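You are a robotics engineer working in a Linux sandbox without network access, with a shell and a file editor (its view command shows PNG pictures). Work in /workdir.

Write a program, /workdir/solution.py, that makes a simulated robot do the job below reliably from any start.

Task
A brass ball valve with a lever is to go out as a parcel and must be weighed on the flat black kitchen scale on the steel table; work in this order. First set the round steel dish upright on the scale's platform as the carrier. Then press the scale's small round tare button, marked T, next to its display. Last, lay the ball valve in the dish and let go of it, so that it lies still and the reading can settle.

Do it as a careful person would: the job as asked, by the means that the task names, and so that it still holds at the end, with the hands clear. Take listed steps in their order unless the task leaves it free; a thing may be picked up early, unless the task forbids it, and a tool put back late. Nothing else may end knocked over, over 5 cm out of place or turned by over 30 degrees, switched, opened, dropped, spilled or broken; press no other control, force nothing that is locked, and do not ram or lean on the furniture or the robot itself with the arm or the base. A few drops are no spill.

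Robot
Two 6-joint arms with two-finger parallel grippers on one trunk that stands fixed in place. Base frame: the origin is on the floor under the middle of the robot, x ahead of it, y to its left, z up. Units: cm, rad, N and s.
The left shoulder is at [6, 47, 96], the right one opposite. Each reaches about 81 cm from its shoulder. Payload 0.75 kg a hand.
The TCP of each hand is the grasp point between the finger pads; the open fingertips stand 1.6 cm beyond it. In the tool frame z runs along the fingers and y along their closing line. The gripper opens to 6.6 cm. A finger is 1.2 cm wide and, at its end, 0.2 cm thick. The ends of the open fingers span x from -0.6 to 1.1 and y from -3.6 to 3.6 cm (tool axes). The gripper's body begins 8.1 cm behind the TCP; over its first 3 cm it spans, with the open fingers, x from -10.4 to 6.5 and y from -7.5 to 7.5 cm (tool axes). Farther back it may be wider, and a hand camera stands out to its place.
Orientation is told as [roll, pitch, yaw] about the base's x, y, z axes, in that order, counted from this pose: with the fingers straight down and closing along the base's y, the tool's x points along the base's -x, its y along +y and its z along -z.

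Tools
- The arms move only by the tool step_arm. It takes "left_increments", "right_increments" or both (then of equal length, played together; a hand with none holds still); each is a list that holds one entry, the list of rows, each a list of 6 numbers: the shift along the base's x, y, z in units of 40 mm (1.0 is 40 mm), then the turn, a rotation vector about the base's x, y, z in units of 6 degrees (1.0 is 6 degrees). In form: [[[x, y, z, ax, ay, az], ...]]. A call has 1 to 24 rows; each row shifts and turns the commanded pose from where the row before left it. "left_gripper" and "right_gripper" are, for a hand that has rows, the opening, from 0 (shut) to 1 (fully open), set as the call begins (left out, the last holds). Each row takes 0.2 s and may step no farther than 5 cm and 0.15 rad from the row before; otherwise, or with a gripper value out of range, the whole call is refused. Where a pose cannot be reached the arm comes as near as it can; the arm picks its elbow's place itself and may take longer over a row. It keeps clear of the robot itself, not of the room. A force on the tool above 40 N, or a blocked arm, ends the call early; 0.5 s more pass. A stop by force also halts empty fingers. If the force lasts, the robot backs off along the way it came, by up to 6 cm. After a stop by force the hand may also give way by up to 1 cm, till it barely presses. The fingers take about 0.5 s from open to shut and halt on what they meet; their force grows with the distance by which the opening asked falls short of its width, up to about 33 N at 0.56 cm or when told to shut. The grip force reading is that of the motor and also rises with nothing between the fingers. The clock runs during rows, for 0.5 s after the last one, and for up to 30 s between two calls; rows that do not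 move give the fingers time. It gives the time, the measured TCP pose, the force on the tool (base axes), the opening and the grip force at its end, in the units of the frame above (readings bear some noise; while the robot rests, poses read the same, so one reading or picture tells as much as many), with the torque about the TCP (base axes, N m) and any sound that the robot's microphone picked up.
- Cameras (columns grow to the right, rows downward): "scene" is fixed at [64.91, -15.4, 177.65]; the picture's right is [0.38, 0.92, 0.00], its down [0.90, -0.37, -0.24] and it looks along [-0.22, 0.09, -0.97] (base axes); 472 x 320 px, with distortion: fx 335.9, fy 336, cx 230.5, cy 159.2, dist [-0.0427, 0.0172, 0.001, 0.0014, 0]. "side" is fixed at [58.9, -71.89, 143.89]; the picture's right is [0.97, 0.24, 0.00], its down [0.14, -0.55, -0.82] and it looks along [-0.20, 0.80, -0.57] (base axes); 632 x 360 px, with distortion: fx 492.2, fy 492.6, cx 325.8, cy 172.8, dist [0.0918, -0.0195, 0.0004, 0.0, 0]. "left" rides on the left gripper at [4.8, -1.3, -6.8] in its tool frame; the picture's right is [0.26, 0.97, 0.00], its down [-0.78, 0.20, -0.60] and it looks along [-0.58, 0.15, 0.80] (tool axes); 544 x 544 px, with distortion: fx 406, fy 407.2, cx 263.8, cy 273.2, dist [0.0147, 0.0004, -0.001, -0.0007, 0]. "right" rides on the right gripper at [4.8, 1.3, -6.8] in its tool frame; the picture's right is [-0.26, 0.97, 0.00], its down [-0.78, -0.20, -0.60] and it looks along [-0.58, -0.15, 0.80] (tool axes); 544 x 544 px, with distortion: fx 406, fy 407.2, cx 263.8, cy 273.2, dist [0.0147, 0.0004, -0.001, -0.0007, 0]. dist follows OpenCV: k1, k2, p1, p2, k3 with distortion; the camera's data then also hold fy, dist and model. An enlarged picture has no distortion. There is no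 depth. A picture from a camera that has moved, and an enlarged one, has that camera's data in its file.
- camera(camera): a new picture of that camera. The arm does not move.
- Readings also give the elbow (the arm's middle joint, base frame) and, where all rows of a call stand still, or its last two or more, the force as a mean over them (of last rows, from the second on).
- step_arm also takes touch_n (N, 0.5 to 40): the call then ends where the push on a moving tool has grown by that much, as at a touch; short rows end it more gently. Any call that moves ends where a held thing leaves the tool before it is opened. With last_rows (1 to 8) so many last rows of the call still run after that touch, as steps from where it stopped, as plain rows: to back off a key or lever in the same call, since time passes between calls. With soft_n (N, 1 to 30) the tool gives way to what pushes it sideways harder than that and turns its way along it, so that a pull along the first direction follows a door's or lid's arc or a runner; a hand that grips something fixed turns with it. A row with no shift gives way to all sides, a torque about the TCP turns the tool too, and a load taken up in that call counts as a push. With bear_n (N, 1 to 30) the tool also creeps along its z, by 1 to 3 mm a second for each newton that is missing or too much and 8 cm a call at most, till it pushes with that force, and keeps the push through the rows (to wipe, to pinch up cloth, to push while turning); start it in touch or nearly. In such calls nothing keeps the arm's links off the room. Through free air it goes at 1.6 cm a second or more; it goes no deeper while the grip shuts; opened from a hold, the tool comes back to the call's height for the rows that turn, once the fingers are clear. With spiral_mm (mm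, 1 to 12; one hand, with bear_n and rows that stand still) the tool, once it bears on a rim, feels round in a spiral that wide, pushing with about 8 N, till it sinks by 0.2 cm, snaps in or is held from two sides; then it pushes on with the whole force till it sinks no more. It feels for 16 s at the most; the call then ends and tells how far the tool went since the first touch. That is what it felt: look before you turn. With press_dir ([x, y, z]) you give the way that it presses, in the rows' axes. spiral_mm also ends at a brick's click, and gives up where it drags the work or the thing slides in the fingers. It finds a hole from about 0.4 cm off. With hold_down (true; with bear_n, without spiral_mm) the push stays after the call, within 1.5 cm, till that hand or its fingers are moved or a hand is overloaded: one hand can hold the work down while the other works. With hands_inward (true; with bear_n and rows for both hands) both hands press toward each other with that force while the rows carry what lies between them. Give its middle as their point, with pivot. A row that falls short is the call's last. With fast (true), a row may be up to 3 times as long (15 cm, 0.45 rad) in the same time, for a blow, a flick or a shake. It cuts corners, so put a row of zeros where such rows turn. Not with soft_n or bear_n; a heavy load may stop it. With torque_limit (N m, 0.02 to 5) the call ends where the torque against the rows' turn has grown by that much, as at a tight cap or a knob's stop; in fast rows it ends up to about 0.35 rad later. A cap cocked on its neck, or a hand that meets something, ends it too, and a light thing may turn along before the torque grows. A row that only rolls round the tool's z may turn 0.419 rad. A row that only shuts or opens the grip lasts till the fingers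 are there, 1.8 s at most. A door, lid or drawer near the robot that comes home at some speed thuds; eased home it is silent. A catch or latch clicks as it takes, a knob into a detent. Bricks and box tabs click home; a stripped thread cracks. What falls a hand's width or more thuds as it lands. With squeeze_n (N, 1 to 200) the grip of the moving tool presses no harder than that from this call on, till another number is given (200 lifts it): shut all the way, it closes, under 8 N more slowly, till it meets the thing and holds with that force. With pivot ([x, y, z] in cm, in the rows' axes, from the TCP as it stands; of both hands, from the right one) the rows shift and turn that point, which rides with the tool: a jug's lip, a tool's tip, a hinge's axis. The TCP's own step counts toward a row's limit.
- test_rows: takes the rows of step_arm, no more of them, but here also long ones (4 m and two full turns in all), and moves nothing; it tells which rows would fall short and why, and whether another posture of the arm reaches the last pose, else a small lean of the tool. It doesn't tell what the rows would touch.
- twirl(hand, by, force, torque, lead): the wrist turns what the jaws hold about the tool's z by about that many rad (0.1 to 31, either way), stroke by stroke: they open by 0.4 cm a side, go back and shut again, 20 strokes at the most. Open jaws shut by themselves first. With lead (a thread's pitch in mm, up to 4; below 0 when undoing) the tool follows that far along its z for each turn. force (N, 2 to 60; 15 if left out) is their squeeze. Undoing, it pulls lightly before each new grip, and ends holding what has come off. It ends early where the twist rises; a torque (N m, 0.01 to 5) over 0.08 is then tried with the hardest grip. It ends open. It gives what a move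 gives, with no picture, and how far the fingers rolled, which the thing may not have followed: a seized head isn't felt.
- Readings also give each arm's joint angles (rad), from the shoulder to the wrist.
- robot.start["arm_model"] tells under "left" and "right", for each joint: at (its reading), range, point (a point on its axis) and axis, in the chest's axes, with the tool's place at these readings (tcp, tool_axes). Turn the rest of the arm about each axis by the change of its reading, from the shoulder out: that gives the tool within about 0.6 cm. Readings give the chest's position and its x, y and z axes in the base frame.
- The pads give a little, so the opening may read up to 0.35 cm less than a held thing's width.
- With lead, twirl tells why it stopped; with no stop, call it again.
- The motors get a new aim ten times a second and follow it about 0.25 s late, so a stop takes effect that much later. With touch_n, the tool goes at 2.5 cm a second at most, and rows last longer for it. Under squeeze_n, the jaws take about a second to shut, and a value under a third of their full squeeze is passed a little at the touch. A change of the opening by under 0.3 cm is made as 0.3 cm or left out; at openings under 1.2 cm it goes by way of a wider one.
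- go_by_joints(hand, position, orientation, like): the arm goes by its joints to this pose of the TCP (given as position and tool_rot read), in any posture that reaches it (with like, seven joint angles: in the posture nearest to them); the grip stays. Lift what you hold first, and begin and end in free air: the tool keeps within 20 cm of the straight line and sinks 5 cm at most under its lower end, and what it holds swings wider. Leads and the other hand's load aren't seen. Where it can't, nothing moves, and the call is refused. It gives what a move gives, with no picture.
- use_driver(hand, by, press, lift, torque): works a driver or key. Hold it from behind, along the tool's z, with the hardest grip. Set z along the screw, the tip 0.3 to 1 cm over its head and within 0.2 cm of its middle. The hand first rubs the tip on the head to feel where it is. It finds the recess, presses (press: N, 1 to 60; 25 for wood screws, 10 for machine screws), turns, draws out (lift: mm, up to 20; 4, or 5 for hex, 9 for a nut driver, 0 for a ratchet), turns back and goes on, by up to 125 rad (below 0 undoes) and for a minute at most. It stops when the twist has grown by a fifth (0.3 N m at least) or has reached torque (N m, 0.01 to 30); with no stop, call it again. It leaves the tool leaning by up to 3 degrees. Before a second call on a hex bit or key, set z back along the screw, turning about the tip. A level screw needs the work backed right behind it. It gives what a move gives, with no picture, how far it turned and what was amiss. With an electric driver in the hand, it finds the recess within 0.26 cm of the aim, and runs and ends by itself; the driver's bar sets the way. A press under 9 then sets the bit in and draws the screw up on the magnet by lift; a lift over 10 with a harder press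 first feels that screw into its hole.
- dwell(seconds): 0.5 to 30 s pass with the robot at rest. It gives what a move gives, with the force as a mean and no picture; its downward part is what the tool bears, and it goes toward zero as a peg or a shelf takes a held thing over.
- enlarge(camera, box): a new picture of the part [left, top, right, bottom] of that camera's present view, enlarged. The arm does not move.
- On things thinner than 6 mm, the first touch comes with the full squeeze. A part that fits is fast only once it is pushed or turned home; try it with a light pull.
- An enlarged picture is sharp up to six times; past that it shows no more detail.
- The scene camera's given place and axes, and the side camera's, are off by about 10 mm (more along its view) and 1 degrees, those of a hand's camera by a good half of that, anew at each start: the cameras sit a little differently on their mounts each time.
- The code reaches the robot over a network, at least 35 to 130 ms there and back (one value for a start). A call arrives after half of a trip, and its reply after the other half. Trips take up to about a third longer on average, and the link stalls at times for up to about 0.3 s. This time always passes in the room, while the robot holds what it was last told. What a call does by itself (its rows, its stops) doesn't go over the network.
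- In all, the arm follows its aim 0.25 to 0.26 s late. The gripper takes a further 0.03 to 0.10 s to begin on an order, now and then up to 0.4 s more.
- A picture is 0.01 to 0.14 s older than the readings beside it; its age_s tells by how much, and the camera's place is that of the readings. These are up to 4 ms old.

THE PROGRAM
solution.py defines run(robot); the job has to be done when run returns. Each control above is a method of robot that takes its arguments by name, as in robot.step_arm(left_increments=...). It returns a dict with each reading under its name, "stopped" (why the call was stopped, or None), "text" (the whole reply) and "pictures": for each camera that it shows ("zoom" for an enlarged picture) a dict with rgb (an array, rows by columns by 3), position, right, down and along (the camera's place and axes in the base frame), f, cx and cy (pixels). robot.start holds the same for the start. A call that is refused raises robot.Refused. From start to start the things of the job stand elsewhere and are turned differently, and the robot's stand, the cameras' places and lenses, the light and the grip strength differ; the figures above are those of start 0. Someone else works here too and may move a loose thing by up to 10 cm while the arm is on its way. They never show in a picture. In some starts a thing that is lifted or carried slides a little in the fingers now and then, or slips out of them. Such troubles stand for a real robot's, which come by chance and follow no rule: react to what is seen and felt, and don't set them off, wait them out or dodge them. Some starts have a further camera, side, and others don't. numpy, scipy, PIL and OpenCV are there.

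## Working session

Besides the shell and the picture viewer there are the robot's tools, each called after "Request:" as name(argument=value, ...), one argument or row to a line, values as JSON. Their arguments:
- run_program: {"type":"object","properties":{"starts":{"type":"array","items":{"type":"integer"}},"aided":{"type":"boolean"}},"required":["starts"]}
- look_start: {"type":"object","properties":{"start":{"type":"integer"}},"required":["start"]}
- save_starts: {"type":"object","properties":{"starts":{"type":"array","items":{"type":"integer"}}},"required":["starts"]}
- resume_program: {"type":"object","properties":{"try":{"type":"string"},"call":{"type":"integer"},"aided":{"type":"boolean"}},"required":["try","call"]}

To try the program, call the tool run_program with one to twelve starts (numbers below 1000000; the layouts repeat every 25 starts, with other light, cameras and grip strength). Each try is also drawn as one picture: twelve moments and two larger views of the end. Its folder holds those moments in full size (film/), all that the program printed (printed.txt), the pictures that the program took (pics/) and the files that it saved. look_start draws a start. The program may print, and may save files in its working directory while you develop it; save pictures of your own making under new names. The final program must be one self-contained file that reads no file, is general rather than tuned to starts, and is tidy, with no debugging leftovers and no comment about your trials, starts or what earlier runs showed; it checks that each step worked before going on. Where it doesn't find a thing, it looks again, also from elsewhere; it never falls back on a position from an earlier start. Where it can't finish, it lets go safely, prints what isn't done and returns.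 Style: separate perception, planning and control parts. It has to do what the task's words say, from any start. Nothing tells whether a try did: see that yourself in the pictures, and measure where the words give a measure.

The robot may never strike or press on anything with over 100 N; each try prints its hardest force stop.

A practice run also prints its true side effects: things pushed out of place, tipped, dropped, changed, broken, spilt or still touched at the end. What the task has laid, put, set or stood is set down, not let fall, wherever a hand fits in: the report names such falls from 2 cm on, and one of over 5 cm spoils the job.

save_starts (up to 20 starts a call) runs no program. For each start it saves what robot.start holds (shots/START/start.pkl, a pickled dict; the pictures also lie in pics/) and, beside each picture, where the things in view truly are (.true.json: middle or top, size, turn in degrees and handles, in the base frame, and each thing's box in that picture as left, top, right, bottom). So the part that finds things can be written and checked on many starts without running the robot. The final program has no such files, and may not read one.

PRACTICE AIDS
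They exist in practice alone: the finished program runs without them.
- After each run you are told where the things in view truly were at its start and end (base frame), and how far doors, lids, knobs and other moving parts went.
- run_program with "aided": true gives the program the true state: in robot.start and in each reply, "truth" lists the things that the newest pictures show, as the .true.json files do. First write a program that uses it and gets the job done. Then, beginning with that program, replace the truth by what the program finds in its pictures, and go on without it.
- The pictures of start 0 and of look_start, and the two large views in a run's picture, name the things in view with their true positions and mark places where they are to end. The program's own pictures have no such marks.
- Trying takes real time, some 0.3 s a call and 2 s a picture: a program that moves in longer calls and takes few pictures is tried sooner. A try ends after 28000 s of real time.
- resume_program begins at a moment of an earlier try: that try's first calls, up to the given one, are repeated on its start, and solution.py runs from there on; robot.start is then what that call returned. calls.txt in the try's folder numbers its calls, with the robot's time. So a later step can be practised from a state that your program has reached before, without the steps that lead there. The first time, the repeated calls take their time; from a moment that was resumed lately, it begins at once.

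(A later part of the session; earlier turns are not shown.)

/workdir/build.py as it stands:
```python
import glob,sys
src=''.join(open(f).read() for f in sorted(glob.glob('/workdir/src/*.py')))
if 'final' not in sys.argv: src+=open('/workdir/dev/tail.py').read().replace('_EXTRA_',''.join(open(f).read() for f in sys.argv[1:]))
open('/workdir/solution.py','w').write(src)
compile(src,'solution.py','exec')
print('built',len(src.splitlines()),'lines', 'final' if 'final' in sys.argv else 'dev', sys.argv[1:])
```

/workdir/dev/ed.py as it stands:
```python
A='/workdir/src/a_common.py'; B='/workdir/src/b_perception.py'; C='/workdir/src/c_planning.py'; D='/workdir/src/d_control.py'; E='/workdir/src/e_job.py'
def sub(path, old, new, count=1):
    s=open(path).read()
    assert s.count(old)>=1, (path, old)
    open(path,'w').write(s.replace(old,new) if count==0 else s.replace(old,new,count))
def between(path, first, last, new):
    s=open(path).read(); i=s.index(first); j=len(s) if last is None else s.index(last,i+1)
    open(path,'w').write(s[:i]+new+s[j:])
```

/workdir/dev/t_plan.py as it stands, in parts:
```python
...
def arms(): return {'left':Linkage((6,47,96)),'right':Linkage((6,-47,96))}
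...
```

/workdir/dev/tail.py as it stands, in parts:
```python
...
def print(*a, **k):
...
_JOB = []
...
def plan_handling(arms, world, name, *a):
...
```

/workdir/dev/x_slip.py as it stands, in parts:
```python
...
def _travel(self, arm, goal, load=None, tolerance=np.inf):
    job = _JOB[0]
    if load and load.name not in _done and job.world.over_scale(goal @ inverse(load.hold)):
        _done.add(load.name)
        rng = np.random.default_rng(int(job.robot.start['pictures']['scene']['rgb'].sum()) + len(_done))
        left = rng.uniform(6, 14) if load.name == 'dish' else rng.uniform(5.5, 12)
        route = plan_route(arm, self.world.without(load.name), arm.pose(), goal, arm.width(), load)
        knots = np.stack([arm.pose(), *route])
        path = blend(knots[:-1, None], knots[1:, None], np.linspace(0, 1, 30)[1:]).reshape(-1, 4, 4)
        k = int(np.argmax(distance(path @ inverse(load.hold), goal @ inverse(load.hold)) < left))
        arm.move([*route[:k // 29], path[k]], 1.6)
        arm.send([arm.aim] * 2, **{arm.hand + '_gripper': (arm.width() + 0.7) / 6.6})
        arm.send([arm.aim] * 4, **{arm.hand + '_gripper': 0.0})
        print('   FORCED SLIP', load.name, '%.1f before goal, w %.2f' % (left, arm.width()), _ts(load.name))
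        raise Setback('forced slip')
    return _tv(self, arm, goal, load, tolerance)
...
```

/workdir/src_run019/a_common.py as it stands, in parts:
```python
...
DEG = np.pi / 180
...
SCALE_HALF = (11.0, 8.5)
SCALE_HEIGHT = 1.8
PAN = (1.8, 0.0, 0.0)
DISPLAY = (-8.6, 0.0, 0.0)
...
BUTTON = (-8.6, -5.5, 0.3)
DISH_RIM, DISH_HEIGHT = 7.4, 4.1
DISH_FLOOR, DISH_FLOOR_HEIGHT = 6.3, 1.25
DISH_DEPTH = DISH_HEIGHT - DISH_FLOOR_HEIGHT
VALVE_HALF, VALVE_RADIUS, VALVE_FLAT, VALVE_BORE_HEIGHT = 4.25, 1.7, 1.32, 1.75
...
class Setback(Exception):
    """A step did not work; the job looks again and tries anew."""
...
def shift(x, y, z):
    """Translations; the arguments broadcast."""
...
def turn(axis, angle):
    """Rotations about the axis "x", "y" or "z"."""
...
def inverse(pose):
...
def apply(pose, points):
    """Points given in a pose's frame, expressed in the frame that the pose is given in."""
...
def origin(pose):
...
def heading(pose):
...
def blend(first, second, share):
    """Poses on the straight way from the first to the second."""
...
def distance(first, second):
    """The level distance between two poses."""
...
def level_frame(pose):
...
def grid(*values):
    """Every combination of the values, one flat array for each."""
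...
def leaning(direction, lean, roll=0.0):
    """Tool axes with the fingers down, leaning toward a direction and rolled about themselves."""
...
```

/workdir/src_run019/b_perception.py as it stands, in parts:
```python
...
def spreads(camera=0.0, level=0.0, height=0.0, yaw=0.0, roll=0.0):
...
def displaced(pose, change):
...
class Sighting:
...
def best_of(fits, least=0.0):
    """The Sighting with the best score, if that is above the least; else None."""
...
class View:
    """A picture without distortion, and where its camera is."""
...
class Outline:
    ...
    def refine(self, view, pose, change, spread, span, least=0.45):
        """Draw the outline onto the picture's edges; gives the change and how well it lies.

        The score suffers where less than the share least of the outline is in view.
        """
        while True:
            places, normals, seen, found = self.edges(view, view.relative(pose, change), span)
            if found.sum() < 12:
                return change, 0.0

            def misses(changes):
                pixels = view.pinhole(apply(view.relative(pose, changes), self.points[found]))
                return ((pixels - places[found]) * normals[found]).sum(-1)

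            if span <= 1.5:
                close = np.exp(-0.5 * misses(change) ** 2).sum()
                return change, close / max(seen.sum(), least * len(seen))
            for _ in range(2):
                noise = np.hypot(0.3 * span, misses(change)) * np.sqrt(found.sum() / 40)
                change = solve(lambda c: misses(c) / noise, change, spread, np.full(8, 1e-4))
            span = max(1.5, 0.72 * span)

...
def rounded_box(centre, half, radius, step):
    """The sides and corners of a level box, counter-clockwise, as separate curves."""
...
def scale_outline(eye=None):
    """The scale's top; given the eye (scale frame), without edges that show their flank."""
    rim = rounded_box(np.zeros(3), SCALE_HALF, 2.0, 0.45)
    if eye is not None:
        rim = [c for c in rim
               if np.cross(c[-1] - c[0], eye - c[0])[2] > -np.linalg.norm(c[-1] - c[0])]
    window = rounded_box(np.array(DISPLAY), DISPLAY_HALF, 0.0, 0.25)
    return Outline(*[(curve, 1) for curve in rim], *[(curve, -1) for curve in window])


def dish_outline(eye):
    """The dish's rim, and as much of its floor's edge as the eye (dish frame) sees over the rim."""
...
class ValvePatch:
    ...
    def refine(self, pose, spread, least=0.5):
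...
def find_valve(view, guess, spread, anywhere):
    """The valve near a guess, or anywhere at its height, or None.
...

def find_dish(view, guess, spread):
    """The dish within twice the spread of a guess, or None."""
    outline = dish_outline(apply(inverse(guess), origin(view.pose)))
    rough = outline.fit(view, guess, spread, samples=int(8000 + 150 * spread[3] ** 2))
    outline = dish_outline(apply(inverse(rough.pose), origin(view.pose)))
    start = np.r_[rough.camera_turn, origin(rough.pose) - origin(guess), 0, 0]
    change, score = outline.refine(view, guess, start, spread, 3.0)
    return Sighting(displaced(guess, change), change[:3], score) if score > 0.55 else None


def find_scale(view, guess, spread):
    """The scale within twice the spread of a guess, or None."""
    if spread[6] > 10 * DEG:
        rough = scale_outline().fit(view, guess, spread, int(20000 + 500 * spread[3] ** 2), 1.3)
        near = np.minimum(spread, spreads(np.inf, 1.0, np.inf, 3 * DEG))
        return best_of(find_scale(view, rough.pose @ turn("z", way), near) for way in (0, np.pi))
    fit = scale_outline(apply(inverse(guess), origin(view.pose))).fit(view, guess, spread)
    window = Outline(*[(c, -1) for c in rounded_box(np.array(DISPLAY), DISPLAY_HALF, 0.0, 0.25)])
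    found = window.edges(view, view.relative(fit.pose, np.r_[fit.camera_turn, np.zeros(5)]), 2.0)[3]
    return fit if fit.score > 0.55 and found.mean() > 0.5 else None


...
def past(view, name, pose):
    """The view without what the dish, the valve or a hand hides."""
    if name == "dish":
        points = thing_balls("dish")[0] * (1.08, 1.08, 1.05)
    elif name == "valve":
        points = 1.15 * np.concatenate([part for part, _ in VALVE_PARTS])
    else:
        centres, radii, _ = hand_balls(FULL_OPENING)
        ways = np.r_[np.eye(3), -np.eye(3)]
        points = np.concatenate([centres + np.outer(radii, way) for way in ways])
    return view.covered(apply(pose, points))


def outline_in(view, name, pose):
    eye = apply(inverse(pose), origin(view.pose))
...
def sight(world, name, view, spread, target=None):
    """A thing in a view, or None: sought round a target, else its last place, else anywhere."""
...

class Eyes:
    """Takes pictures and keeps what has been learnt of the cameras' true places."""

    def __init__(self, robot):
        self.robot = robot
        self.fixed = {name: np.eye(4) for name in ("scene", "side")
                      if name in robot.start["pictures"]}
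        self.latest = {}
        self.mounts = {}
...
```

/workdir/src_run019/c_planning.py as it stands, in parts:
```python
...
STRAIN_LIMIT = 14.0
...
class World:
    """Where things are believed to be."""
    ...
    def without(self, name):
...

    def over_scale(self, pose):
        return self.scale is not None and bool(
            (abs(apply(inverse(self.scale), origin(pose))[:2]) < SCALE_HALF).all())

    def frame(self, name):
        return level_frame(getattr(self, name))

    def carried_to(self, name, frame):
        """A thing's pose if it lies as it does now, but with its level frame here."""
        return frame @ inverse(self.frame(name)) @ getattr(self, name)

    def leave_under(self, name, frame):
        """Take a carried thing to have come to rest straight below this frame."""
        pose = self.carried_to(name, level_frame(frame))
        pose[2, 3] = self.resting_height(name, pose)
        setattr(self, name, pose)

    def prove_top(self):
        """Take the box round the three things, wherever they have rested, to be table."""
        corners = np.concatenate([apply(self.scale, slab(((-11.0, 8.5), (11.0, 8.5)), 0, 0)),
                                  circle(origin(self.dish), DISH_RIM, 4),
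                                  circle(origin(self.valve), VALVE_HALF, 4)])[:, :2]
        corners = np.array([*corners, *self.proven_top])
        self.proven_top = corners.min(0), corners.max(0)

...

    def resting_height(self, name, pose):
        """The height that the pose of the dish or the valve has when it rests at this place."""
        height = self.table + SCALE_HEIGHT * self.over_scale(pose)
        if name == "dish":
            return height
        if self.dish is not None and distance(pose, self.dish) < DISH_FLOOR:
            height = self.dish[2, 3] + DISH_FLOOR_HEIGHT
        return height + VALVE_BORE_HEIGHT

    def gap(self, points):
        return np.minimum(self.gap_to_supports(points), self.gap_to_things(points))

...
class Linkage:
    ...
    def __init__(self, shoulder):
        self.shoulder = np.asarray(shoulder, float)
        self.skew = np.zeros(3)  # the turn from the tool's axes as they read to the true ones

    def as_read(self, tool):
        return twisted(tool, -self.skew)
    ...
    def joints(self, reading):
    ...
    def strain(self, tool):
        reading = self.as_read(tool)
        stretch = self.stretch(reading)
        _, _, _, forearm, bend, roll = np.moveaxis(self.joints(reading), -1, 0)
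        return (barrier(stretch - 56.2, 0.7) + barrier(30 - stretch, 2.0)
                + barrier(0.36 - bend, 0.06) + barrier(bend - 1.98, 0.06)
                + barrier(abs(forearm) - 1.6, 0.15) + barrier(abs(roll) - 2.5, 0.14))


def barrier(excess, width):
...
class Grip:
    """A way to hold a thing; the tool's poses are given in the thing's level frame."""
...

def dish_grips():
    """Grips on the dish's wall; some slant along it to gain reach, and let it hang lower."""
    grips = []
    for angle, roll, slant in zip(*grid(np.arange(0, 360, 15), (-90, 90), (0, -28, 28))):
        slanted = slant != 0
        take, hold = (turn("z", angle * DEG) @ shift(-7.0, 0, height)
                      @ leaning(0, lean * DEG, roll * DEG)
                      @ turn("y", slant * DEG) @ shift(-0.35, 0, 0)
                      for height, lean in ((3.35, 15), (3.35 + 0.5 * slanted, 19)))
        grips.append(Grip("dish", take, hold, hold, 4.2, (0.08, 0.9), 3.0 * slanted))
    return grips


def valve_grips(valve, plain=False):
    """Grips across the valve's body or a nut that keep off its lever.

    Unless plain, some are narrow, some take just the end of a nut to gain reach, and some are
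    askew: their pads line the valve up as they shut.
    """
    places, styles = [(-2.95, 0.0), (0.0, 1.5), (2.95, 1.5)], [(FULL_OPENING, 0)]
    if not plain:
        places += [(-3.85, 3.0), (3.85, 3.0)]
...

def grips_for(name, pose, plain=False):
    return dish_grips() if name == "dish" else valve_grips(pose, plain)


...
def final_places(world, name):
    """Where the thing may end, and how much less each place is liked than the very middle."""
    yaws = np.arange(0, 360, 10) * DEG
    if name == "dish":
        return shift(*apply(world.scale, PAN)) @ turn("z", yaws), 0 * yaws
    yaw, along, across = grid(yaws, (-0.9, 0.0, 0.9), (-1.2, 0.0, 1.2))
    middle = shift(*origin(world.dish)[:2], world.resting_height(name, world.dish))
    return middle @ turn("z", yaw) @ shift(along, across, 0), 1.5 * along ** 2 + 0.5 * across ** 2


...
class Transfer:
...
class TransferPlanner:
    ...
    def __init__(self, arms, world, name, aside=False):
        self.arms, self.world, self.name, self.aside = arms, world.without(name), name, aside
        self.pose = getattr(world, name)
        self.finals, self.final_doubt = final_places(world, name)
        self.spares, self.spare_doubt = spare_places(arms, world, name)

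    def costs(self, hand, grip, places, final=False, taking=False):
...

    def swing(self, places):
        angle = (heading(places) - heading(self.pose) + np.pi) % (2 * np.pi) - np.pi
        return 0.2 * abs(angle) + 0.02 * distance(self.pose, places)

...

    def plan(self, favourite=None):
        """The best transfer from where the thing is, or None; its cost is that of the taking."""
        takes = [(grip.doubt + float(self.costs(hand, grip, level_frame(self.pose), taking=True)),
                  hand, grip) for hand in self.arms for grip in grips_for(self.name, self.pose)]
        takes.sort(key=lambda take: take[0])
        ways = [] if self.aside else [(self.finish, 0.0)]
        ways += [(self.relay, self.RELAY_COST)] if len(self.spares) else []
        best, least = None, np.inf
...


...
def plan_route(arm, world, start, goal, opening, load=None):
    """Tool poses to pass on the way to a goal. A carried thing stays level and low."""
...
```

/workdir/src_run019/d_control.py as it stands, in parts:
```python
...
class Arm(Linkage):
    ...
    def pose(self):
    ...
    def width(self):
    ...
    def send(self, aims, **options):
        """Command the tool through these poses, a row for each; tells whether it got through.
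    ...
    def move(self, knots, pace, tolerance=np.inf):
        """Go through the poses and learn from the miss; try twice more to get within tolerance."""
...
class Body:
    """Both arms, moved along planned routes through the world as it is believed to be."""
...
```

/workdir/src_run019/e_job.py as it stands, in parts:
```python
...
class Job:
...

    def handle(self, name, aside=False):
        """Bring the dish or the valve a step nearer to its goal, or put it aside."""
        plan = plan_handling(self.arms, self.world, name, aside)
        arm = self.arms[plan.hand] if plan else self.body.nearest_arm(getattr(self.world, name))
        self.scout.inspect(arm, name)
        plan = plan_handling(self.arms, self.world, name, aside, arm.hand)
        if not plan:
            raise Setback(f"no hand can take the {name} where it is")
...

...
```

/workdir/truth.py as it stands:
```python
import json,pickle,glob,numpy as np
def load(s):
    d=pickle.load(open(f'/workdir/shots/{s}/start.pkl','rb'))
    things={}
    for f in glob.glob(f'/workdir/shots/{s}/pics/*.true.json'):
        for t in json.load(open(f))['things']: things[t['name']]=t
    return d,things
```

```bash
cd /workdir
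python - <<'EOF'
exec(open('/workdir/dev/ed.py').read())
sub(A,'''SCALE_HEIGHT = 1.8
''','''SCALE_HEIGHT, SCALE_CORNER = 1.8, 2.0
''')
sub(A,'''DISH_RIM, DISH_HEIGHT = 7.4, 4.1
''','''DISH_FOOT, DISH_RIM, DISH_HEIGHT = 6.2, 7.4, 4.1
''')
sub(B,"rounded_box(np.zeros(3), SCALE_HALF, 2.0, 0.45)","rounded_box(np.zeros(3), SCALE_HALF, SCALE_CORNER, 0.45)")
between(B,'def find_dish(','def find_scale(','''def fit_dish(view, guess, spread):
    """The best fit of the dish within twice the spread of a guess."""
    outline = dish_outline(apply(inverse(guess), origin(view.pose)))
    rough = outline.fit(view, guess, spread, samples=int(8000 + 150 * spread[3] ** 2))
    outline = dish_outline(apply(inverse(rough.pose), origin(view.pose)))
    start = np.r_[rough.camera_turn, origin(rough.pose) - origin(guess), 0, 0]
    change, score = outline.refine(view, guess, start, spread, 3.0)
    return Sighting(displaced(guess, change), change[:3], score)


def find_dish(view, world, guess, spread, reach):
    """The dish close to a guess or else within twice the reach, however it rests there, or None."""
    def fit_near(place, level):
        return best_of((fit_dish(view, rest, spread + spreads(level=level))
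                        for rest in world.dish_rests(place)), -1.0)

    fit = fit_near(guess, 1.2)
    if fit.score < 0.55:
        fit = fit_near(fit_near(guess, reach).pose, 2.0)
    return best_of([fit], 0.55)


''')
between(B,'''    for _ in range(2):
        guess[2, 3] = world.resting_height(name, guess)''','class Eyes','''    if name == "dish":
        return find_dish(view, world, guess, spread, wide)
    for _ in range(2):
        guess[2, 3] = world.valve_height(guess)
        fit = find_valve(view, guess, spread, anywhere)
        if not fit or abs(world.valve_height(fit.pose) - guess[2, 3]) < 0.5:
            break
        guess = fit.pose.copy()
    return fit


''')
between(C,'    def over_scale(','    def frame(','''    def beside_scale(self, pose):
        """How far a place lies outside the scale's edge, and in which direction."""
        if self.scale is None:
            return np.inf, 0.0
        inner = np.subtract(SCALE_HALF, SCALE_CORNER)
        local = apply(inverse(self.scale), origin(pose))[:2]
        x, y = local - local.clip(-inner, inner)
        return np.hypot(x, y) - SCALE_CORNER, heading(self.scale) + np.arctan2(y, x)

''')
between(C,'    def carried_to(','    def prove_top(','''    def carried_to(self, name, frame):
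        """A carried thing's pose with its level frame here; the valve hangs as it lay."""
        return frame if name == "dish" else frame @ inverse(self.frame(name)) @ self.valve

    def leave_under(self, name, frame):
        """Take a carried thing to have come to rest straight below this frame."""
        if name == "dish":
            self.dish = self.dish_rests(frame)[0]
        else:
            self.valve = self.carried_to(name, level_frame(frame))
            self.valve[2, 3] = self.valve_height(frame)

''')
between(C,'    def resting_height(','    def gap(self','''    def dish_rests(self, pose):
        """How the dish may rest about here: on the scale, leaning on its edge or on the table."""
        beside, outward = self.beside_scale(pose)
        lean = np.arctan2(SCALE_HEIGHT, DISH_FOOT + np.clip(beside, 0, DISH_FOOT))
        rests = ((-np.inf, 0.0, shift(0, 0, SCALE_HEIGHT)),
                 (0.0, DISH_FOOT,
                  shift(0, 0, DISH_FOOT * np.sin(lean)) @ turn("z", outward) @ turn("y", lean)),
                 (DISH_FOOT, np.inf, np.eye(4)))
        return [shift(*origin(pose)[:2], self.table) @ rest for least, most, rest in rests
                if least - 1.5 <= beside <= most + 1.5]

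    def valve_height(self, pose):
        """The height of the valve's bore when it rests at this place."""
        if self.dish is not None and distance(pose, self.dish) < DISH_FLOOR:
            return self.dish[2, 3] + DISH_FLOOR_HEIGHT + VALVE_BORE_HEIGHT
        return self.table + SCALE_HEIGHT * (self.beside_scale(pose)[0] < 0) + VALVE_BORE_HEIGHT

''')
sub(C,"world.resting_height(name, world.dish)","world.valve_height(world.dish)")
between(C,'def dish_grips(','def valve_grips(','''def dish_grips(dish):
    """Grips on the dish's wall; some slant along it to gain reach, and let it hang lower."""
    as_it_rests, grips = inverse(level_frame(dish)) @ dish, []
    for angle, roll, slant in zip(*grid(np.arange(0, 360, 15), (-90, 90), (0, -28, 28))):
        slanted = slant != 0
        take, hold = (turn("z", angle * DEG) @ shift(-7.0, 0, height)
                      @ leaning(0, lean * DEG, roll * DEG)
                      @ turn("y", slant * DEG) @ shift(-0.35, 0, 0)
                      for height, lean in ((3.35, 15), (3.35 + 0.5 * slanted, 19)))
        grips.append(Grip("dish", as_it_rests @ take, as_it_rests @ hold, hold, 4.2, (0.08, 0.9),
                          3.0 * slanted))
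    return grips


''')
sub(C,'''def grips_for(name, pose, plain=False):
    return dish_grips() if name == "dish" else valve_grips(pose, plain)
''','''def grips_for(name, pose, plain=False):
    return dish_grips(pose) if name == "dish" else valve_grips(pose, plain)
''')
sub(C,'''        self.pose = getattr(world, name)
        self.finals''','''        self.pose = getattr(world, name)
        self.as_set_down = world.carried_to(name, np.eye(4))
        self.finals''')
between(C,'    def swing(self, places)','    def plan(self, favourite','''    def swing(self, hand, grip, places):
        """The cost of carrying to these places; the wrist can't roll the short way past its stop."""
        arm = self.arms[hand]
        first, last = (arm.joints(arm.as_read(tools))[..., 5]
                       for tools in (level_frame(self.pose) @ grip.lift, places @ grip.hold))
        roll = abs(last - first)
        return np.where(roll < 3.2, 0.2 * roll + 0.02 * distance(self.pose, places), np.inf)

    def finish(self, hand, grip, onward=False):
        cost = self.costs(hand, grip, self.finals, final=True) + self.final_doubt
        cost += 0.0 if onward else self.swing(hand, grip, self.finals)
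        return Transfer(hand, grip, self.finals[cost.argmin()], True, cost.min())

    @functools.cached_property
    def onward(self):
        """For each spare place, the least cost of going on from there to the goal."""
        onward = np.full(len(self.spares), 2 * STRAIN_LIMIT if self.aside else np.inf)
        grips = grips_for(self.name, self.as_set_down, plain=True)
        for hand, grip in itertools.product(self.arms, grips):
            rest = grip.doubt + self.finish(hand, grip, onward=True).cost
            better = onward > rest
            onward[better] = np.minimum(
                onward[better], rest + self.costs(hand, grip, self.spares[better], taking=True))
        return onward

    def relay(self, hand, grip):
        rest = self.onward + self.spare_doubt + self.swing(hand, grip, self.spares)
        useful = np.argsort(rest)[:max(1, np.isfinite(rest).sum())]
        cost = self.RELAY_COST + rest[useful] + self.costs(hand, grip, self.spares[useful])
        return Transfer(hand, grip, self.spares[useful[cost.argmin()]], False, cost.min())

''')
sub(C,'''        self.skew = np.zeros(3)  # the turn from the tool's axes as they read to the true ones
''','''        self.skew = np.zeros(3)  # the turn from the tool's axes as they read to the true ones
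        self.daring = 0.0  # how much farther out than usual the wrist may go
''')
sub(C,"barrier(stretch - 56.2, 0.7)","barrier(stretch - 56.2 - self.daring, 0.7)")
sub(E,'''        plan = plan_handling(self.arms, self.world, name, aside)
        arm =''','''        plan = self.plan(name, aside)
        arm =''')
sub(E,"        plan = plan_handling(self.arms, self.world, name, aside, arm.hand)\n","        plan = self.plan(name, aside, arm.hand)\n")
sub(E,'''    def handle(self, name, aside=False):''','''    def plan(self, name, aside, favourite=None):
        """Plan how to handle a thing; the arms stretch to the full only where nothing else does."""
        for daring in (0.0, 1.0, 1.8):
            for arm in self.arms.values():
                arm.daring = daring
            plan = plan_handling(self.arms, self.world, name, aside, favourite)
            if plan:
                return plan
        return None

    def handle(self, name, aside=False):''')
EOF
sed -i 's/job.world.over_scale(goal @ inverse(load.hold))/job.world.beside_scale(goal @ inverse(load.hold))[0] < 0/' dev/x_slip.py
awk 'length>100{print FILENAME": "FNR}' src/*.py; grep -n "over_scale\|resting_height\|find_dish" src/*.py dev/t_*.py dev/tail.py; cat dev/t_plan.py
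```

```text
src/c_planning.py: 362
src/b_perception.py:405:def find_dish(view, world, guess, spread, reach):
src/b_perception.py:540:        return find_dish(view, world, guess, spread, wide)
dev/t_sc.py:16:        h=w.resting_height('valve',shift(*c)) if w.scale is not None else 86.75
dev/t_v.py:8:        h=w.resting_height('valve',shift(*c))
exec(open('/workdir/dev/lib.py').read())
def true_world(T):
    w=World()
    s=T['kitchen scale']['centre']; w.scale=shift(s[0],s[1],86.8)
    d=T['steel parts dish']['centre']; w.dish=shift(d[0],d[1],85)
    v=T['ball valve']; w.valve=shift(v['centre'][0],v['centre'][1],86.75)@turn('z',v['yaw']*DEG)
    w.bottle=shift(s[0]+20,s[1]-44,85)@turn('z',np.pi/2)
    corners = np.concatenate([
            apply(w.scale, np.concatenate(rounded_box(np.zeros(3), SCALE_HALF, 2.0, 4.0))),
            apply(w.dish, circle((0, 0, 0), DISH_RIM, 24)),
            apply(level_frame(w.valve), circle((0, 0, 0), VALVE_HALF, 12))])
    w.proven_top = corners[:,:2].min(0),corners[:,:2].max(0)
    return w
def arms(): return {'left':Linkage((6,47,96)),'right':Linkage((6,-47,96))}
def ps(T): return '%s yaw %.0f'%(origin(T),heading(T)/DEG)
def tf(t):
    if isinstance(t,Spin): return 'SPIN %s from %s to %s lean %.0f cost %.1f'%(t.hand,origin(t.path[1]@inverse(FINGERTIP)),origin(t.path[-1]@inverse(FINGERTIP)),np.arccos(-t.path[0][2,2])/DEG,t.cost)
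    g=t.grip; print(end='doubt %.1f '%g.doubt)
    return '%s at %s lean %.0f askew %.0f open %.1f -> %s final %s cost %.1f'%(t.hand,origin(g.take),np.arccos(-g.take[2,2])/DEG,rotation_between(g.hold,g.take)[2]/DEG,g.opening,ps(t.place),t.final,t.cost)
def spun(w,t):
    cs,ms=valve_pushes(); tips=origin(t.path[1:]@inverse(FINGERTIP))
    k=np.linalg.norm(origin(ms@cs[:,None]@shift(-.3,0,0))-tips,axis=-1).sum(1).argmin()
    print('      contact',origin(cs[k]),'arc %.0f'%(heading(ms[k,-1])/DEG),'drift',(level_frame(w.valve)@ms[k,-1]-level_frame(w.valve))[:2,3])
    return level_frame(w.valve)@ms[k,-1]@inverse(level_frame(w.valve))@w.valve
def simulate(w,A,say=print,names=('dish','valve')):
    for name in names:
        for k in range(6):
            t0=time.time()
            t=plan_handling(A,w,name)
            if not t: say('   FAIL'); return False
            say('  ',name,tf(t),'%.1fs'%(time.time()-t0))
            if isinstance(t,Spin): w.valve=spun(w,t); continue
            setattr(w,name,t.place@inverse(level_frame(getattr(w,name)))@getattr(w,name))
            if t.final: break
        else: say('   LOOP'); return False
    return True
if __name__=='__main__':
  for s in map(int,sys.argv[1:]):
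    d,T=load(s); w=true_world(T); A=arms()
    print('==',s,'scale',ps(w.scale),'dish',ps(w.dish),'valve',ps(w.valve))
    simulate(w,A)
```

```bash
cd /workdir; python - <<'EOF'
exec(open('/workdir/dev/ed.py').read())
between(B,'def find_dish(','def find_scale(','''def find_dish(view, world, guess, spread, reach):
    """The dish close to a guess or else within twice the reach, however it rests there, or None."""
    level = shift(*origin(guess)[:2], world.table)
    farther = (fit_dish(view, rest, spread + spreads(level=reach)).pose
               for rest in (level, *world.dish_rests(guess)))
    for place in itertools.chain([guess], farther):
        fit = best_of((fit_dish(view, rest, spread + spreads(level=1.2))
                       for rest in world.dish_rests(place)), 0.55)
        if fit:
            return fit
    return None


''')
sub(C,'''"""The cost of carrying to these places; the wrist can't roll the short way past its stop."""''','''"""The cost of carrying to these places, by the way and by the roll of the wrist."""''')
EOF
cat > dev/t_dish.py <<'EOF'
import os; os.environ['OMP_NUM_THREADS']=os.environ['OPENBLAS_NUM_THREADS']='1'
exec(open('/workdir/dev/lib.py').read())
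from multiprocessing import Pool
def case(s):
    d,T=load(s); out=[]
    for cam in ('scene','side'):
        if cam not in d['pictures']: continue
        v=View(d['pictures'][cam]); w=World(); sp=spreads(height=.5)
        f=sight(w,'scale',v,sp); w.scale=f and f.pose
        t=time.process_time(); f=sight(w,'dish',v,sp); t=time.process_time()-t
        c=T['steel parts dish']['centre']
        out.append((s,cam,None if not f else (round(float(np.hypot(*(origin(f.pose)[:2]-c[:2]))),1),round(f.score,2),round(float(np.arccos(f.pose[2,2].clip(0,1))/DEG))),round(t,1),round(float(w.beside_scale(shift(*c))[0]),1)))
    return out
if __name__=='__main__':
    with Pool(2) as P:
        for o in P.imap(case,range(40)): print(*o)
EOF
python dev/t_dish.py
```

```text
(0, 'scene', (1.0, np.float64(0.84), 0), 1.3, 25.8) (0, 'side', (0.3, np.float64(0.86), 0), 1.6, 27.1)
(1, 'scene', (1.2, np.float64(0.92), 0), 1.2, 15.0) (1, 'side', (1.1, np.float64(0.63), 0), 1.7, 16.8)
(2, 'scene', (1.8, np.float64(0.75), 0), 1.4, 22.9) (2, 'side', (1.0, np.float64(0.8), 0), 1.5, 23.9)
(3, 'scene', (1.5, np.float64(0.95), 0), 1.5, 23.5) (3, 'side', (1.0, np.float64(0.88), 0), 1.5, 23.8)
(4, 'scene', (0.6, np.float64(0.68), 0), 1.1, 25.3) (4, 'side', (0.4, np.float64(0.79), 0), 1.2, 27.0)
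(5, 'scene', (0.5, np.float64(0.58), 0), 1.0, 24.5) (5, 'side', (0.5, np.float64(0.71), 0), 1.3, 23.8)
(6, 'scene', (0.9, np.float64(0.98), 0), 2.0, 11.8) (6, 'side', (1.1, np.float64(0.66), 0), 1.7, 11.2)
(7, 'scene', (1.7, np.float64(0.92), 0), 1.4, 14.9) (7, 'side', (0.8, np.float64(0.76), 0), 1.5, 15.3)
(8, 'scene', (1.8, np.float64(0.62), 0), 1.4, 25.9) (8, 'side', (1.4, np.float64(0.85), 0), 2.1, 24.8)
(9, 'scene', (2.3, np.float64(0.98), 0), 1.6, 15.0) (9, 'side', (0.2, np.float64(0.76), 0), 1.8, 17.5)
(10, 'scene', (1.8, np.float64(0.98), 0), 1.2, 13.8) (10, 'side', (0.5, np.float64(0.88), 0), 1.4, 13.0)
(11, 'scene', (0.9, np.float64(0.98), 0), 2.2, 17.2) (11, 'side', (1.2, np.float64(0.72), 0), 2.3, 16.7)
(12, 'scene', (1.6, np.float64(0.78), 0), 1.2, 13.9) (12, 'side', (0.6, np.float64(0.81), 0), 1.3, 15.6)
(13, 'scene', (1.8, np.float64(0.75), 0), 1.5, 16.5) (13, 'side', (2.2, np.float64(0.78), 0), 1.7, 17.3)
(14, 'scene', (1.4, np.float64(0.97), 0), 1.4, 10.2) (14, 'side', (1.0, np.float64(0.7), 0), 1.6, 9.2)
(15, 'scene', (1.6, np.float64(0.74), 0), 1.8, 18.9) (15, 'side', (1.3, np.float64(0.73), 0), 2.6, 20.7)
(16, 'scene', (1.4, np.float64(0.96), 0), 1.8, 14.4) (16, 'side', (0.5, np.float64(0.91), 0), 2.0, 16.0)
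(17, 'scene', (2.4, np.float64(0.81), 0), 1.7, 18.9) (17, 'side', (1.6, np.float64(0.69), 0), 2.2, 20.1)
(18, 'scene', (1.7, np.float64(0.7), 0), 1.7, 23.7) (18, 'side', (2.0, np.float64(0.76), 0), 2.1, 26.9)
(19, 'scene', (1.5, np.float64(0.89), 0), 1.2, 22.3) (19, 'side', (1.0, np.float64(0.82), 0), 2.1, inf)
(20, 'scene', (0.8, np.float64(0.94), 0), 1.3, 24.0) (20, 'side', None, 3.5, 24.2)
(21, 'scene', (1.6, np.float64(0.72), 0), 1.9, 19.0) (21, 'side', (2.1, np.float64(0.72), 0), 2.0, 16.5)
(22, 'scene', (1.3, np.float64(0.87), 0), 1.9, 19.5) (22, 'side', (0.7, np.float64(0.83), 0), 1.5, 21.4)
(23, 'scene', (1.0, np.float64(0.79), 0), 1.6, 23.9) (23, 'side', (2.6, np.float64(0.67), 0), 1.5, 25.5)
(24, 'scene', (1.3, np.float64(0.76), 0), 1.3, 17.9) (24, 'side', (1.2, np.float64(0.67), 0), 1.7, 17.9)
(25, 'scene', (1.0, np.float64(0.55), 0), 2.9, 25.2) (25, 'side', (1.1, np.float64(0.84), 0), 1.9, 27.1)
(26, 'scene', (1.7, np.float64(0.98), 0), 1.7, 17.9) (26, 'side', (0.6, np.float64(0.85), 0), 1.6, 16.5)
(27, 'scene', (2.5, np.float64(0.66), 0), 1.1, 22.1) (27, 'side', (0.7, np.float64(0.75), 0), 1.3, 22.6)
(28, 'scene', (0.3, np.float64(0.92), 0), 1.1, 22.3) (28, 'side', (1.2, np.float64(0.75), 0), 1.4, 23.0)
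(29, 'scene', (0.6, np.float64(0.65), 0), 0.9, 25.4) (29, 'side', (1.3, np.float64(0.68), 0), 1.1, 27.0)
(30, 'scene', (2.0, np.float64(0.74), 0), 0.9, 24.0) (30, 'side', (0.8, np.float64(0.89), 0), 1.4, 25.5)
(31, 'scene', (2.0, np.float64(0.8), 0), 1.2, 10.4) (31, 'side', None, 2.3, 13.3)
(32, 'scene', (2.2, np.float64(0.95), 0), 1.0, 17.8) (32, 'side', (0.9, np.float64(0.75), 0), 1.2, 15.1)
(33, 'scene', (1.4, np.float64(0.64), 0), 1.0, 26.4) (33, 'side', (0.2, np.float64(0.83), 0), 1.2, 26.2)
(34, 'scene', (1.8, np.float64(0.82), 0), 1.0, 18.1) (34, 'side', (0.9, np.float64(0.7), 0), 1.1, 15.8)
(35, 'scene', (2.0, np.float64(0.95), 0), 0.9, 14.7) (35, 'side', (0.5, np.float64(0.87), 0), 1.1, 12.3)
(36, 'scene', (0.8, np.float64(0.91), 0), 1.0, 17.3) (36, 'side', (0.9, np.float64(0.88), 0), 1.2, 17.8)
(37, 'scene', (2.7, np.float64(0.83), 0), 0.9, 13.8) (37, 'side', (0.6, np.float64(0.7), 0), 1.0, 14.7)
(38, 'scene', (1.8, np.float64(0.74), 0), 0.9, 16.2) (38, 'side', (0.4, np.float64(0.77), 0), 2.3, 18.8)
(39, 'scene', (0.7, np.float64(0.96), 0), 1.3, 9.5) (39, 'side', (1.3, np.float64(0.65), 0), 1.8, 11.1)
```

```bash
cd /workdir; cat > dev/x_lean.py <<'EOF'

_tv = Body.travel
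_done = set()
def _travel(self, arm, goal, load=None, tolerance=np.inf):
    job = _JOB[0]; w = job.world
    if load and load.name not in _done and w.beside_scale(goal @ inverse(load.hold))[0] < 0:
        _done.add(load.name)
        rng = np.random.default_rng(int(job.robot.start['pictures']['scene']['rgb'].sum()) + len(_done))
        out = rng.uniform(0.3, 5.5) if load.name == 'dish' else rng.uniform(-2.5, 3.5)
        route = plan_route(arm, self.world.without(load.name), arm.pose(), goal, arm.width(), load)
        knots = np.stack([arm.pose(), *route])
        path = blend(knots[:-1, None], knots[1:, None], np.linspace(0, 1, 60)[1:]).reshape(-1, 4, 4)
        k = int(np.argmax([w.beside_scale(p @ inverse(load.hold))[0] < out for p in path]))
        arm.move([*route[:k // 59], path[k]], 1.6)
        arm.send([arm.aim] * 2, **{arm.hand + '_gripper': (arm.width() + 0.7) / 6.6})
        arm.send([arm.aim] * 4, **{arm.hand + '_gripper': 0.0})
        print('   FORCED SLIP', load.name, '%.1f beside, w %.2f' % (out, arm.width()))
        raise Setback('forced slip')
    return _tv(self, arm, goal, load, tolerance)
Body.travel = _travel
EOF
python build.py dev/x_lean.py
```

```text
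built 1889 lines dev ['dev/x_lean.py']
```

Request:
run_program(
  starts=[301,302,303,304,305,306],
  aided=true,
)

```text
start 301: the program ran to its end; ended at 272 s after 159 calls; force stops 0; side effects: none; picture: runs/024_start301/film.png
truly, at the start (base frame, cm): steel parts dish middle [40.8, -11.1, 87.1], turned 55.0 degrees; kitchen scale pan top [53.8, 13.4, 86.8], turned -90.0 degrees; kitchen scale tare button middle [43.4, 7.9, 86.9], slid to -0.0 (shut 0.0, open 0.2); ball valve middle [65.5, -14.4, 87.2], turned 15.0 degrees; kitchen scale middle [52.0, 13.4, 85.9], turned -90.0 degrees; ball valve lever middle [66.9, -14.0, 89.8], turned to 0.0 degrees (shut 90.0, open 0.0); stirring rod middle [50.0, -46.5, 85.3], turned 4.0 degrees; washing-up liquid middle [72.0, -30.6, 96.2], turned -90.0 degrees; safety goggles middle [44.0, -58.0, 88.7], turned -70.0 degrees
truly, at the end (base frame, cm): steel parts dish middle [54.0, 13.5, 88.9], turned 91.0 degrees; kitchen scale pan top [53.8, 13.4, 86.8], turned -90.0 degrees; kitchen scale tare button middle [43.4, 7.9, 86.9], slid to -0.0 (shut 0.0, open 0.2); ball valve middle [54.0, 13.5, 90.4], turned -1.0 degrees; stirring rod middle [50.0, -46.5, 85.3], turned 4.0 degrees; safety goggles middle [44.0, -58.0, 88.7], turned -70.0 degrees; ball valve lever middle [55.5, 13.5, 93.0], turned to 0.0 degrees (shut 90.0, open 0.0); kitchen scale middle [52.0, 13.4, 85.9], turned -90.0 degrees
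truly, parts that move: kitchen scale tare button slides from 0 (shut) to 2 (open) mm: -0 at the start, -0 to 2 on the way, -0 at the end; ball valve lever turns from 90 (shut) to 0 (open) degrees: 0 at the start, 0 to 0 on the way, 0 at the end
   FORCED SLIP dish 3.2 beside, w 0.00
Setback: forced slip
   !! heard 72 click
   FORCED SLIP valve 2.4 beside, w 0.00
Setback: forced slip
Done: the valve lies in the dish on the tared scale.
calls 159 clock 271.4 stops 0

start 302: the program ran to its end; ended at 246 s after 141 calls; force stops 0; side effects: none; picture: runs/024_start302/film.png
truly, at the start (base frame, cm): steel parts dish middle [38.7, -8.0, 87.1], turned -115.0 degrees; kitchen scale pan top [53.8, 23.4, 86.8], turned -90.0 degrees; kitchen scale tare button middle [43.4, 17.9, 86.9], slid to -0.0 (shut 0.0, open 0.2); ball valve middle [61.6, 7.3, 87.2], turned -44.0 degrees; kitchen scale middle [52.0, 23.4, 85.9], turned -90.0 degrees; ball valve lever middle [62.7, 6.3, 89.8], turned to 0.0 degrees (shut 90.0, open 0.0)
truly, at the end (base frame, cm): steel parts dish middle [54.3, 22.9, 88.9], turned -117.0 degrees; kitchen scale pan top [53.8, 23.6, 86.8], turned -90.0 degrees; kitchen scale tare button middle [43.4, 18.0, 86.9], slid to -0.0 (shut 0.0, open 0.2); ball valve middle [54.9, 24.1, 89.8], turned 7.0 degrees; safety goggles middle [44.0, -53.0, 88.7], turned -70.0 degrees; stirring rod middle [50.0, -41.5, 85.3], turned 4.0 degrees; kitchen scale middle [52.0, 23.6, 85.9], turned -90.0 degrees; ball valve lever middle [56.0, 26.8, 89.2], turned to 0.0 degrees (shut 90.0, open 0.0); lab beaker middle [59.8, -55.0, 89.7], turned 0.0 degrees
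truly, parts that move: kitchen scale tare button slides from 0 (shut) to 2 (open) mm: -0 at the start, -0 to 2 on the way, -0 at the end; ball valve lever turns from 90 (shut) to 0 (open) degrees: 0 at the start, 0 to 0 on the way, 0 at the end
Setback: the left arm was held up: stopped in row 14 (left hand): the held thing left the tool; the commanded pose is now the measured one
Setback: the left arm was held up: stopped in row 8 (left hand): the held thing left the tool; the commanded pose is now the measured one
   !! heard 86 click
Setback: the left arm was held up: stopped in row 8 (left hand): the held thing left the tool; the commanded pose is now the measured one
Done: the valve lies in the dish on the tared scale.
calls 141 clock 246.3 stops 3

start 303: the program ran to its end; ended at 304 s after 181 calls; force stops 0; side effects: none; picture: runs/024_start303/film.png
truly, at the start (base frame, cm): steel parts dish middle [41.3, -21.8, 87.1], turned -22.0 degrees; kitchen scale pan top [58.8, 8.0, 86.8], turned -90.0 degrees; kitchen scale tare button middle [48.4, 2.5, 86.9], slid to -0.0 (shut 0.0, open 0.2); ball valve middle [75.0, -17.4, 87.2], turned 46.0 degrees; kitchen scale middle [57.0, 8.0, 85.9], turned -90.0 degrees; stirring rod middle [50.0, -46.5, 85.3], turned 4.0 degrees; safety goggles middle [44.0, -58.0, 88.7], turned -70.0 degrees
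truly, at the end (base frame, cm): steel parts dish middle [59.2, 7.6, 88.9], turned 29.0 degrees; kitchen scale pan top [58.8, 8.0, 86.8], turned -90.0 degrees; kitchen scale tare button middle [48.4, 2.5, 86.9], slid to -0.0 (shut 0.0, open 0.2); ball valve middle [59.9, 6.9, 89.8], turned -29.0 degrees; stirring rod middle [50.0, -46.5, 85.3], turned 4.0 degrees; safety goggles middle [44.0, -58.0, 88.7], turned -70.0 degrees; kitchen scale middle [57.0, 8.0, 85.9], turned -90.0 degrees
truly, parts that move: kitchen scale tare button slides from 0 (shut) to 2 (open) mm: -0 at the start, -0 to 2 on the way, -0 at the end; ball valve lever turns from 90 (shut) to 0 (open) degrees: 0 at the start, 0 to 0 on the way, -0 at the end
   FORCED SLIP dish 2.8 beside, w 0.00
Setback: forced slip
   !! heard 97 click
   FORCED SLIP valve 1.6 beside, w 0.00
Setback: forced slip
Done: the valve lies in the dish on the tared scale.
calls 181 clock 304.1 stops 0

start 304: the program ran to its end; ended at 374 s after 224 calls; force stops 0; side effects: none; picture: runs/024_start304/film.png
truly, at the start (base frame, cm): steel parts dish middle [41.6, -22.7, 87.1], turned -38.0 degrees; kitchen scale pan top [53.8, 11.2, 86.8], turned -90.0 degrees; kitchen scale tare button middle [43.4, 5.7, 86.9], slid to -0.0 (shut 0.0, open 0.2); ball valve middle [58.4, -30.0, 87.2], turned -1.0 degrees; stirring rod middle [50.0, -36.5, 85.3], turned 4.0 degrees; kitchen scale middle [52.0, 11.2, 85.9], turned -90.0 degrees; ball valve lever middle [59.9, -30.0, 89.8], turned to 0.0 degrees (shut 90.0, open 0.0); safety goggles middle [44.0, -48.0, 88.7], turned -70.0 degrees; washing-up liquid middle [72.0, -32.8, 96.2], turned -90.0 degrees; lab beaker middle [59.8, -50.0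, 89.7], turned 0.0 degrees
truly, at the end (base frame, cm): steel parts dish middle [54.1, 9.2, 88.9], turned -3.0 degrees; kitchen scale pan top [53.8, 11.2, 86.8], turned -90.0 degrees; kitchen scale tare button middle [43.4, 5.7, 86.9], slid to -0.0 (shut 0.0, open 0.2); ball valve middle [55.1, 8.4, 89.8], turned -30.0 degrees; safety goggles middle [44.0, -48.0, 88.7], turned -70.0 degrees; stirring rod middle [50.0, -36.5, 85.3], turned 4.0 degrees; kitchen scale middle [52.0, 11.2, 85.9], turned -90.0 degrees; lab beaker middle [59.8, -50.0, 89.7], turned 0.0 degrees; ball valve lever middle [55.2, 5.5, 89.1], turned to 0.0 degrees (shut 90.0, open 0.0)
truly, parts that move: kitchen scale tare button slides from 0 (shut) to 2 (open) mm: -0 at the start, -0 to 2 on the way, -0 at the end; ball valve lever turns from 90 (shut) to 0 (open) degrees: 0 at the start, 0 to 0 on the way, 0 at the end
   FORCED SLIP dish 1.2 beside, w 0.00
Setback: forced slip
Setback: the dish is not where it was seen
   !! heard 108 click
Setback: the left arm was held up: stopped in row 5 (left hand): the held thing left the tool; the commanded pose is now the measured one
Setback: the dish is not where it was seen
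Done: the valve lies in the dish on the tared scale.
calls 224 clock 374.2 stops 1

start 305: the program ran to its end; ended at 871 s after 458 calls; force stops 0; side effects: spare ball valve on the floor; picture: runs/024_start305/film.png
truly, at the start (base frame, cm): steel parts dish middle [38.1, -20.4, 87.1], turned 18.0 degrees; kitchen scale pan top [49.8, 13.0, 86.8], turned -90.0 degrees; kitchen scale tare button middle [39.4, 7.5, 86.9], slid to -0.0 (shut 0.0, open 0.2); ball valve middle [61.4, -9.7, 87.2], turned -156.0 degrees; kitchen scale middle [48.0, 13.0, 85.9], turned -90.0 degrees; ball valve lever middle [60.0, -10.3, 89.8], turned to 0.0 degrees (shut 90.0, open 0.0); stirring rod middle [50.0, -41.5, 85.3], turned 4.0 degrees; washing-up liquid middle [68.0, -31.0, 96.2], turned -90.0 degrees; safety goggles middle [44.0, -53.0, 88.7], turned -70.0 degrees
truly, at the end (base frame, cm): steel parts dish middle [49.9, 13.2, 88.9], turned 81.0 degrees; kitchen scale pan top [49.8, 13.0, 86.8], turned -90.0 degrees; kitchen scale tare button middle [39.4, 7.5, 86.9], slid to -0.0 (shut 0.0, open 0.2); safety goggles middle [44.0, -53.0, 88.7], turned -70.0 degrees; stirring rod middle [50.0, -41.5, 85.3], turned 4.0 degrees; kitchen scale middle [48.0, 13.0, 85.9], turned -90.0 degrees; washing-up liquid middle [68.0, -31.0, 96.2], turned -90.0 degrees; lab beaker middle [59.8, -55.0, 89.7], turned 0.0 degrees
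truly, parts that move: kitchen scale tare button slides from 0 (shut) to 2 (open) mm: -0 at the start, -0 to 2 on the way, -0 at the end; ball valve lever turns from 90 (shut) to 0 (open) degrees: 0 at the start, 0 to 0 on the way, 0 at the end
Setback: the dish is not where it was seen
   FORCED SLIP dish 1.9 beside, w 0.00
Setback: forced slip
   !! heard 110 click
   !! heard 154 thud
   FORCED SLIP valve 2.2 beside, w 0.00
Setback: forced slip
Setback: the valve is nowhere to be seen
Setback: the valve is nowhere to be seen
Setback: the valve is nowhere to be seen
Setback: the valve is nowhere to be seen
Setback: the valve is nowhere to be seen
Setback: the valve is nowhere to be seen
Setback: the valve is nowhere to be seen
Setback: the valve is nowhere to be seen
Setback: the valve is nowhere to be seen
Setback: the valve is nowhere to be seen
Setback: the valve is nowhere to be seen
Setback: the valve is nowhere to be seen
Setback: the valve is nowhere to be seen
Not done: laying the valve in the dish
calls 458 clock 871.3 stops 0

start 306: the program ran to its end; ended at 277 s after 164 calls; force stops 0; side effects: none; picture: runs/024_start306/film.png
truly, at the start (base frame, cm): steel parts dish middle [48.3, -4.9, 87.1], turned 131.0 degrees; kitchen scale pan top [53.8, 15.6, 86.8], turned -90.0 degrees; kitchen scale tare button middle [43.4, 10.1, 86.9], slid to -0.0 (shut 0.0, open 0.2); ball valve middle [66.3, -13.3, 87.2], turned -120.0 degrees; kitchen scale middle [52.0, 15.6, 85.9], turned -90.0 degrees; ball valve lever middle [65.6, -14.6, 89.8], turned to 0.0 degrees (shut 90.0, open 0.0); stirring rod middle [50.0, -46.5, 85.3], turned 4.0 degrees; washing-up liquid middle [72.0, -28.4, 96.2], turned -90.0 degrees
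truly, at the end (base frame, cm): steel parts dish middle [54.0, 15.7, 88.9], turned 148.0 degrees; kitchen scale pan top [53.8, 15.6, 86.8], turned -90.0 degrees; kitchen scale tare button middle [43.4, 10.1, 86.9], slid to -0.0 (shut 0.0, open 0.2); ball valve middle [52.1, 15.9, 90.4], turned -36.0 degrees; ball valve lever middle [53.3, 15.0, 93.0], turned to 0.0 degrees (shut 90.0, open 0.0); stirring rod middle [50.0, -46.5, 85.3], turned 4.0 degrees; safety goggles middle [44.0, -58.0, 88.7], turned -70.0 degrees; kitchen scale middle [52.0, 15.6, 85.9], turned -90.0 degrees
truly, parts that move: kitchen scale tare button slides from 0 (shut) to 2 (open) mm: -0 at the start, -0 to 2 on the way, -0 at the end; ball valve lever turns from 90 (shut) to 0 (open) degrees: 0 at the start, 0 to 0 on the way, 0 at the end
Setback: the dish is not where it was seen
   FORCED SLIP dish 0.6 beside, w 0.00
Setback: forced slip
   !! heard 77 click
   FORCED SLIP valve 2.0 beside, w 0.00
Setback: forced slip
Done: the valve lies in the dish on the tared scale.
calls 164 clock 276.8 stops 0
```

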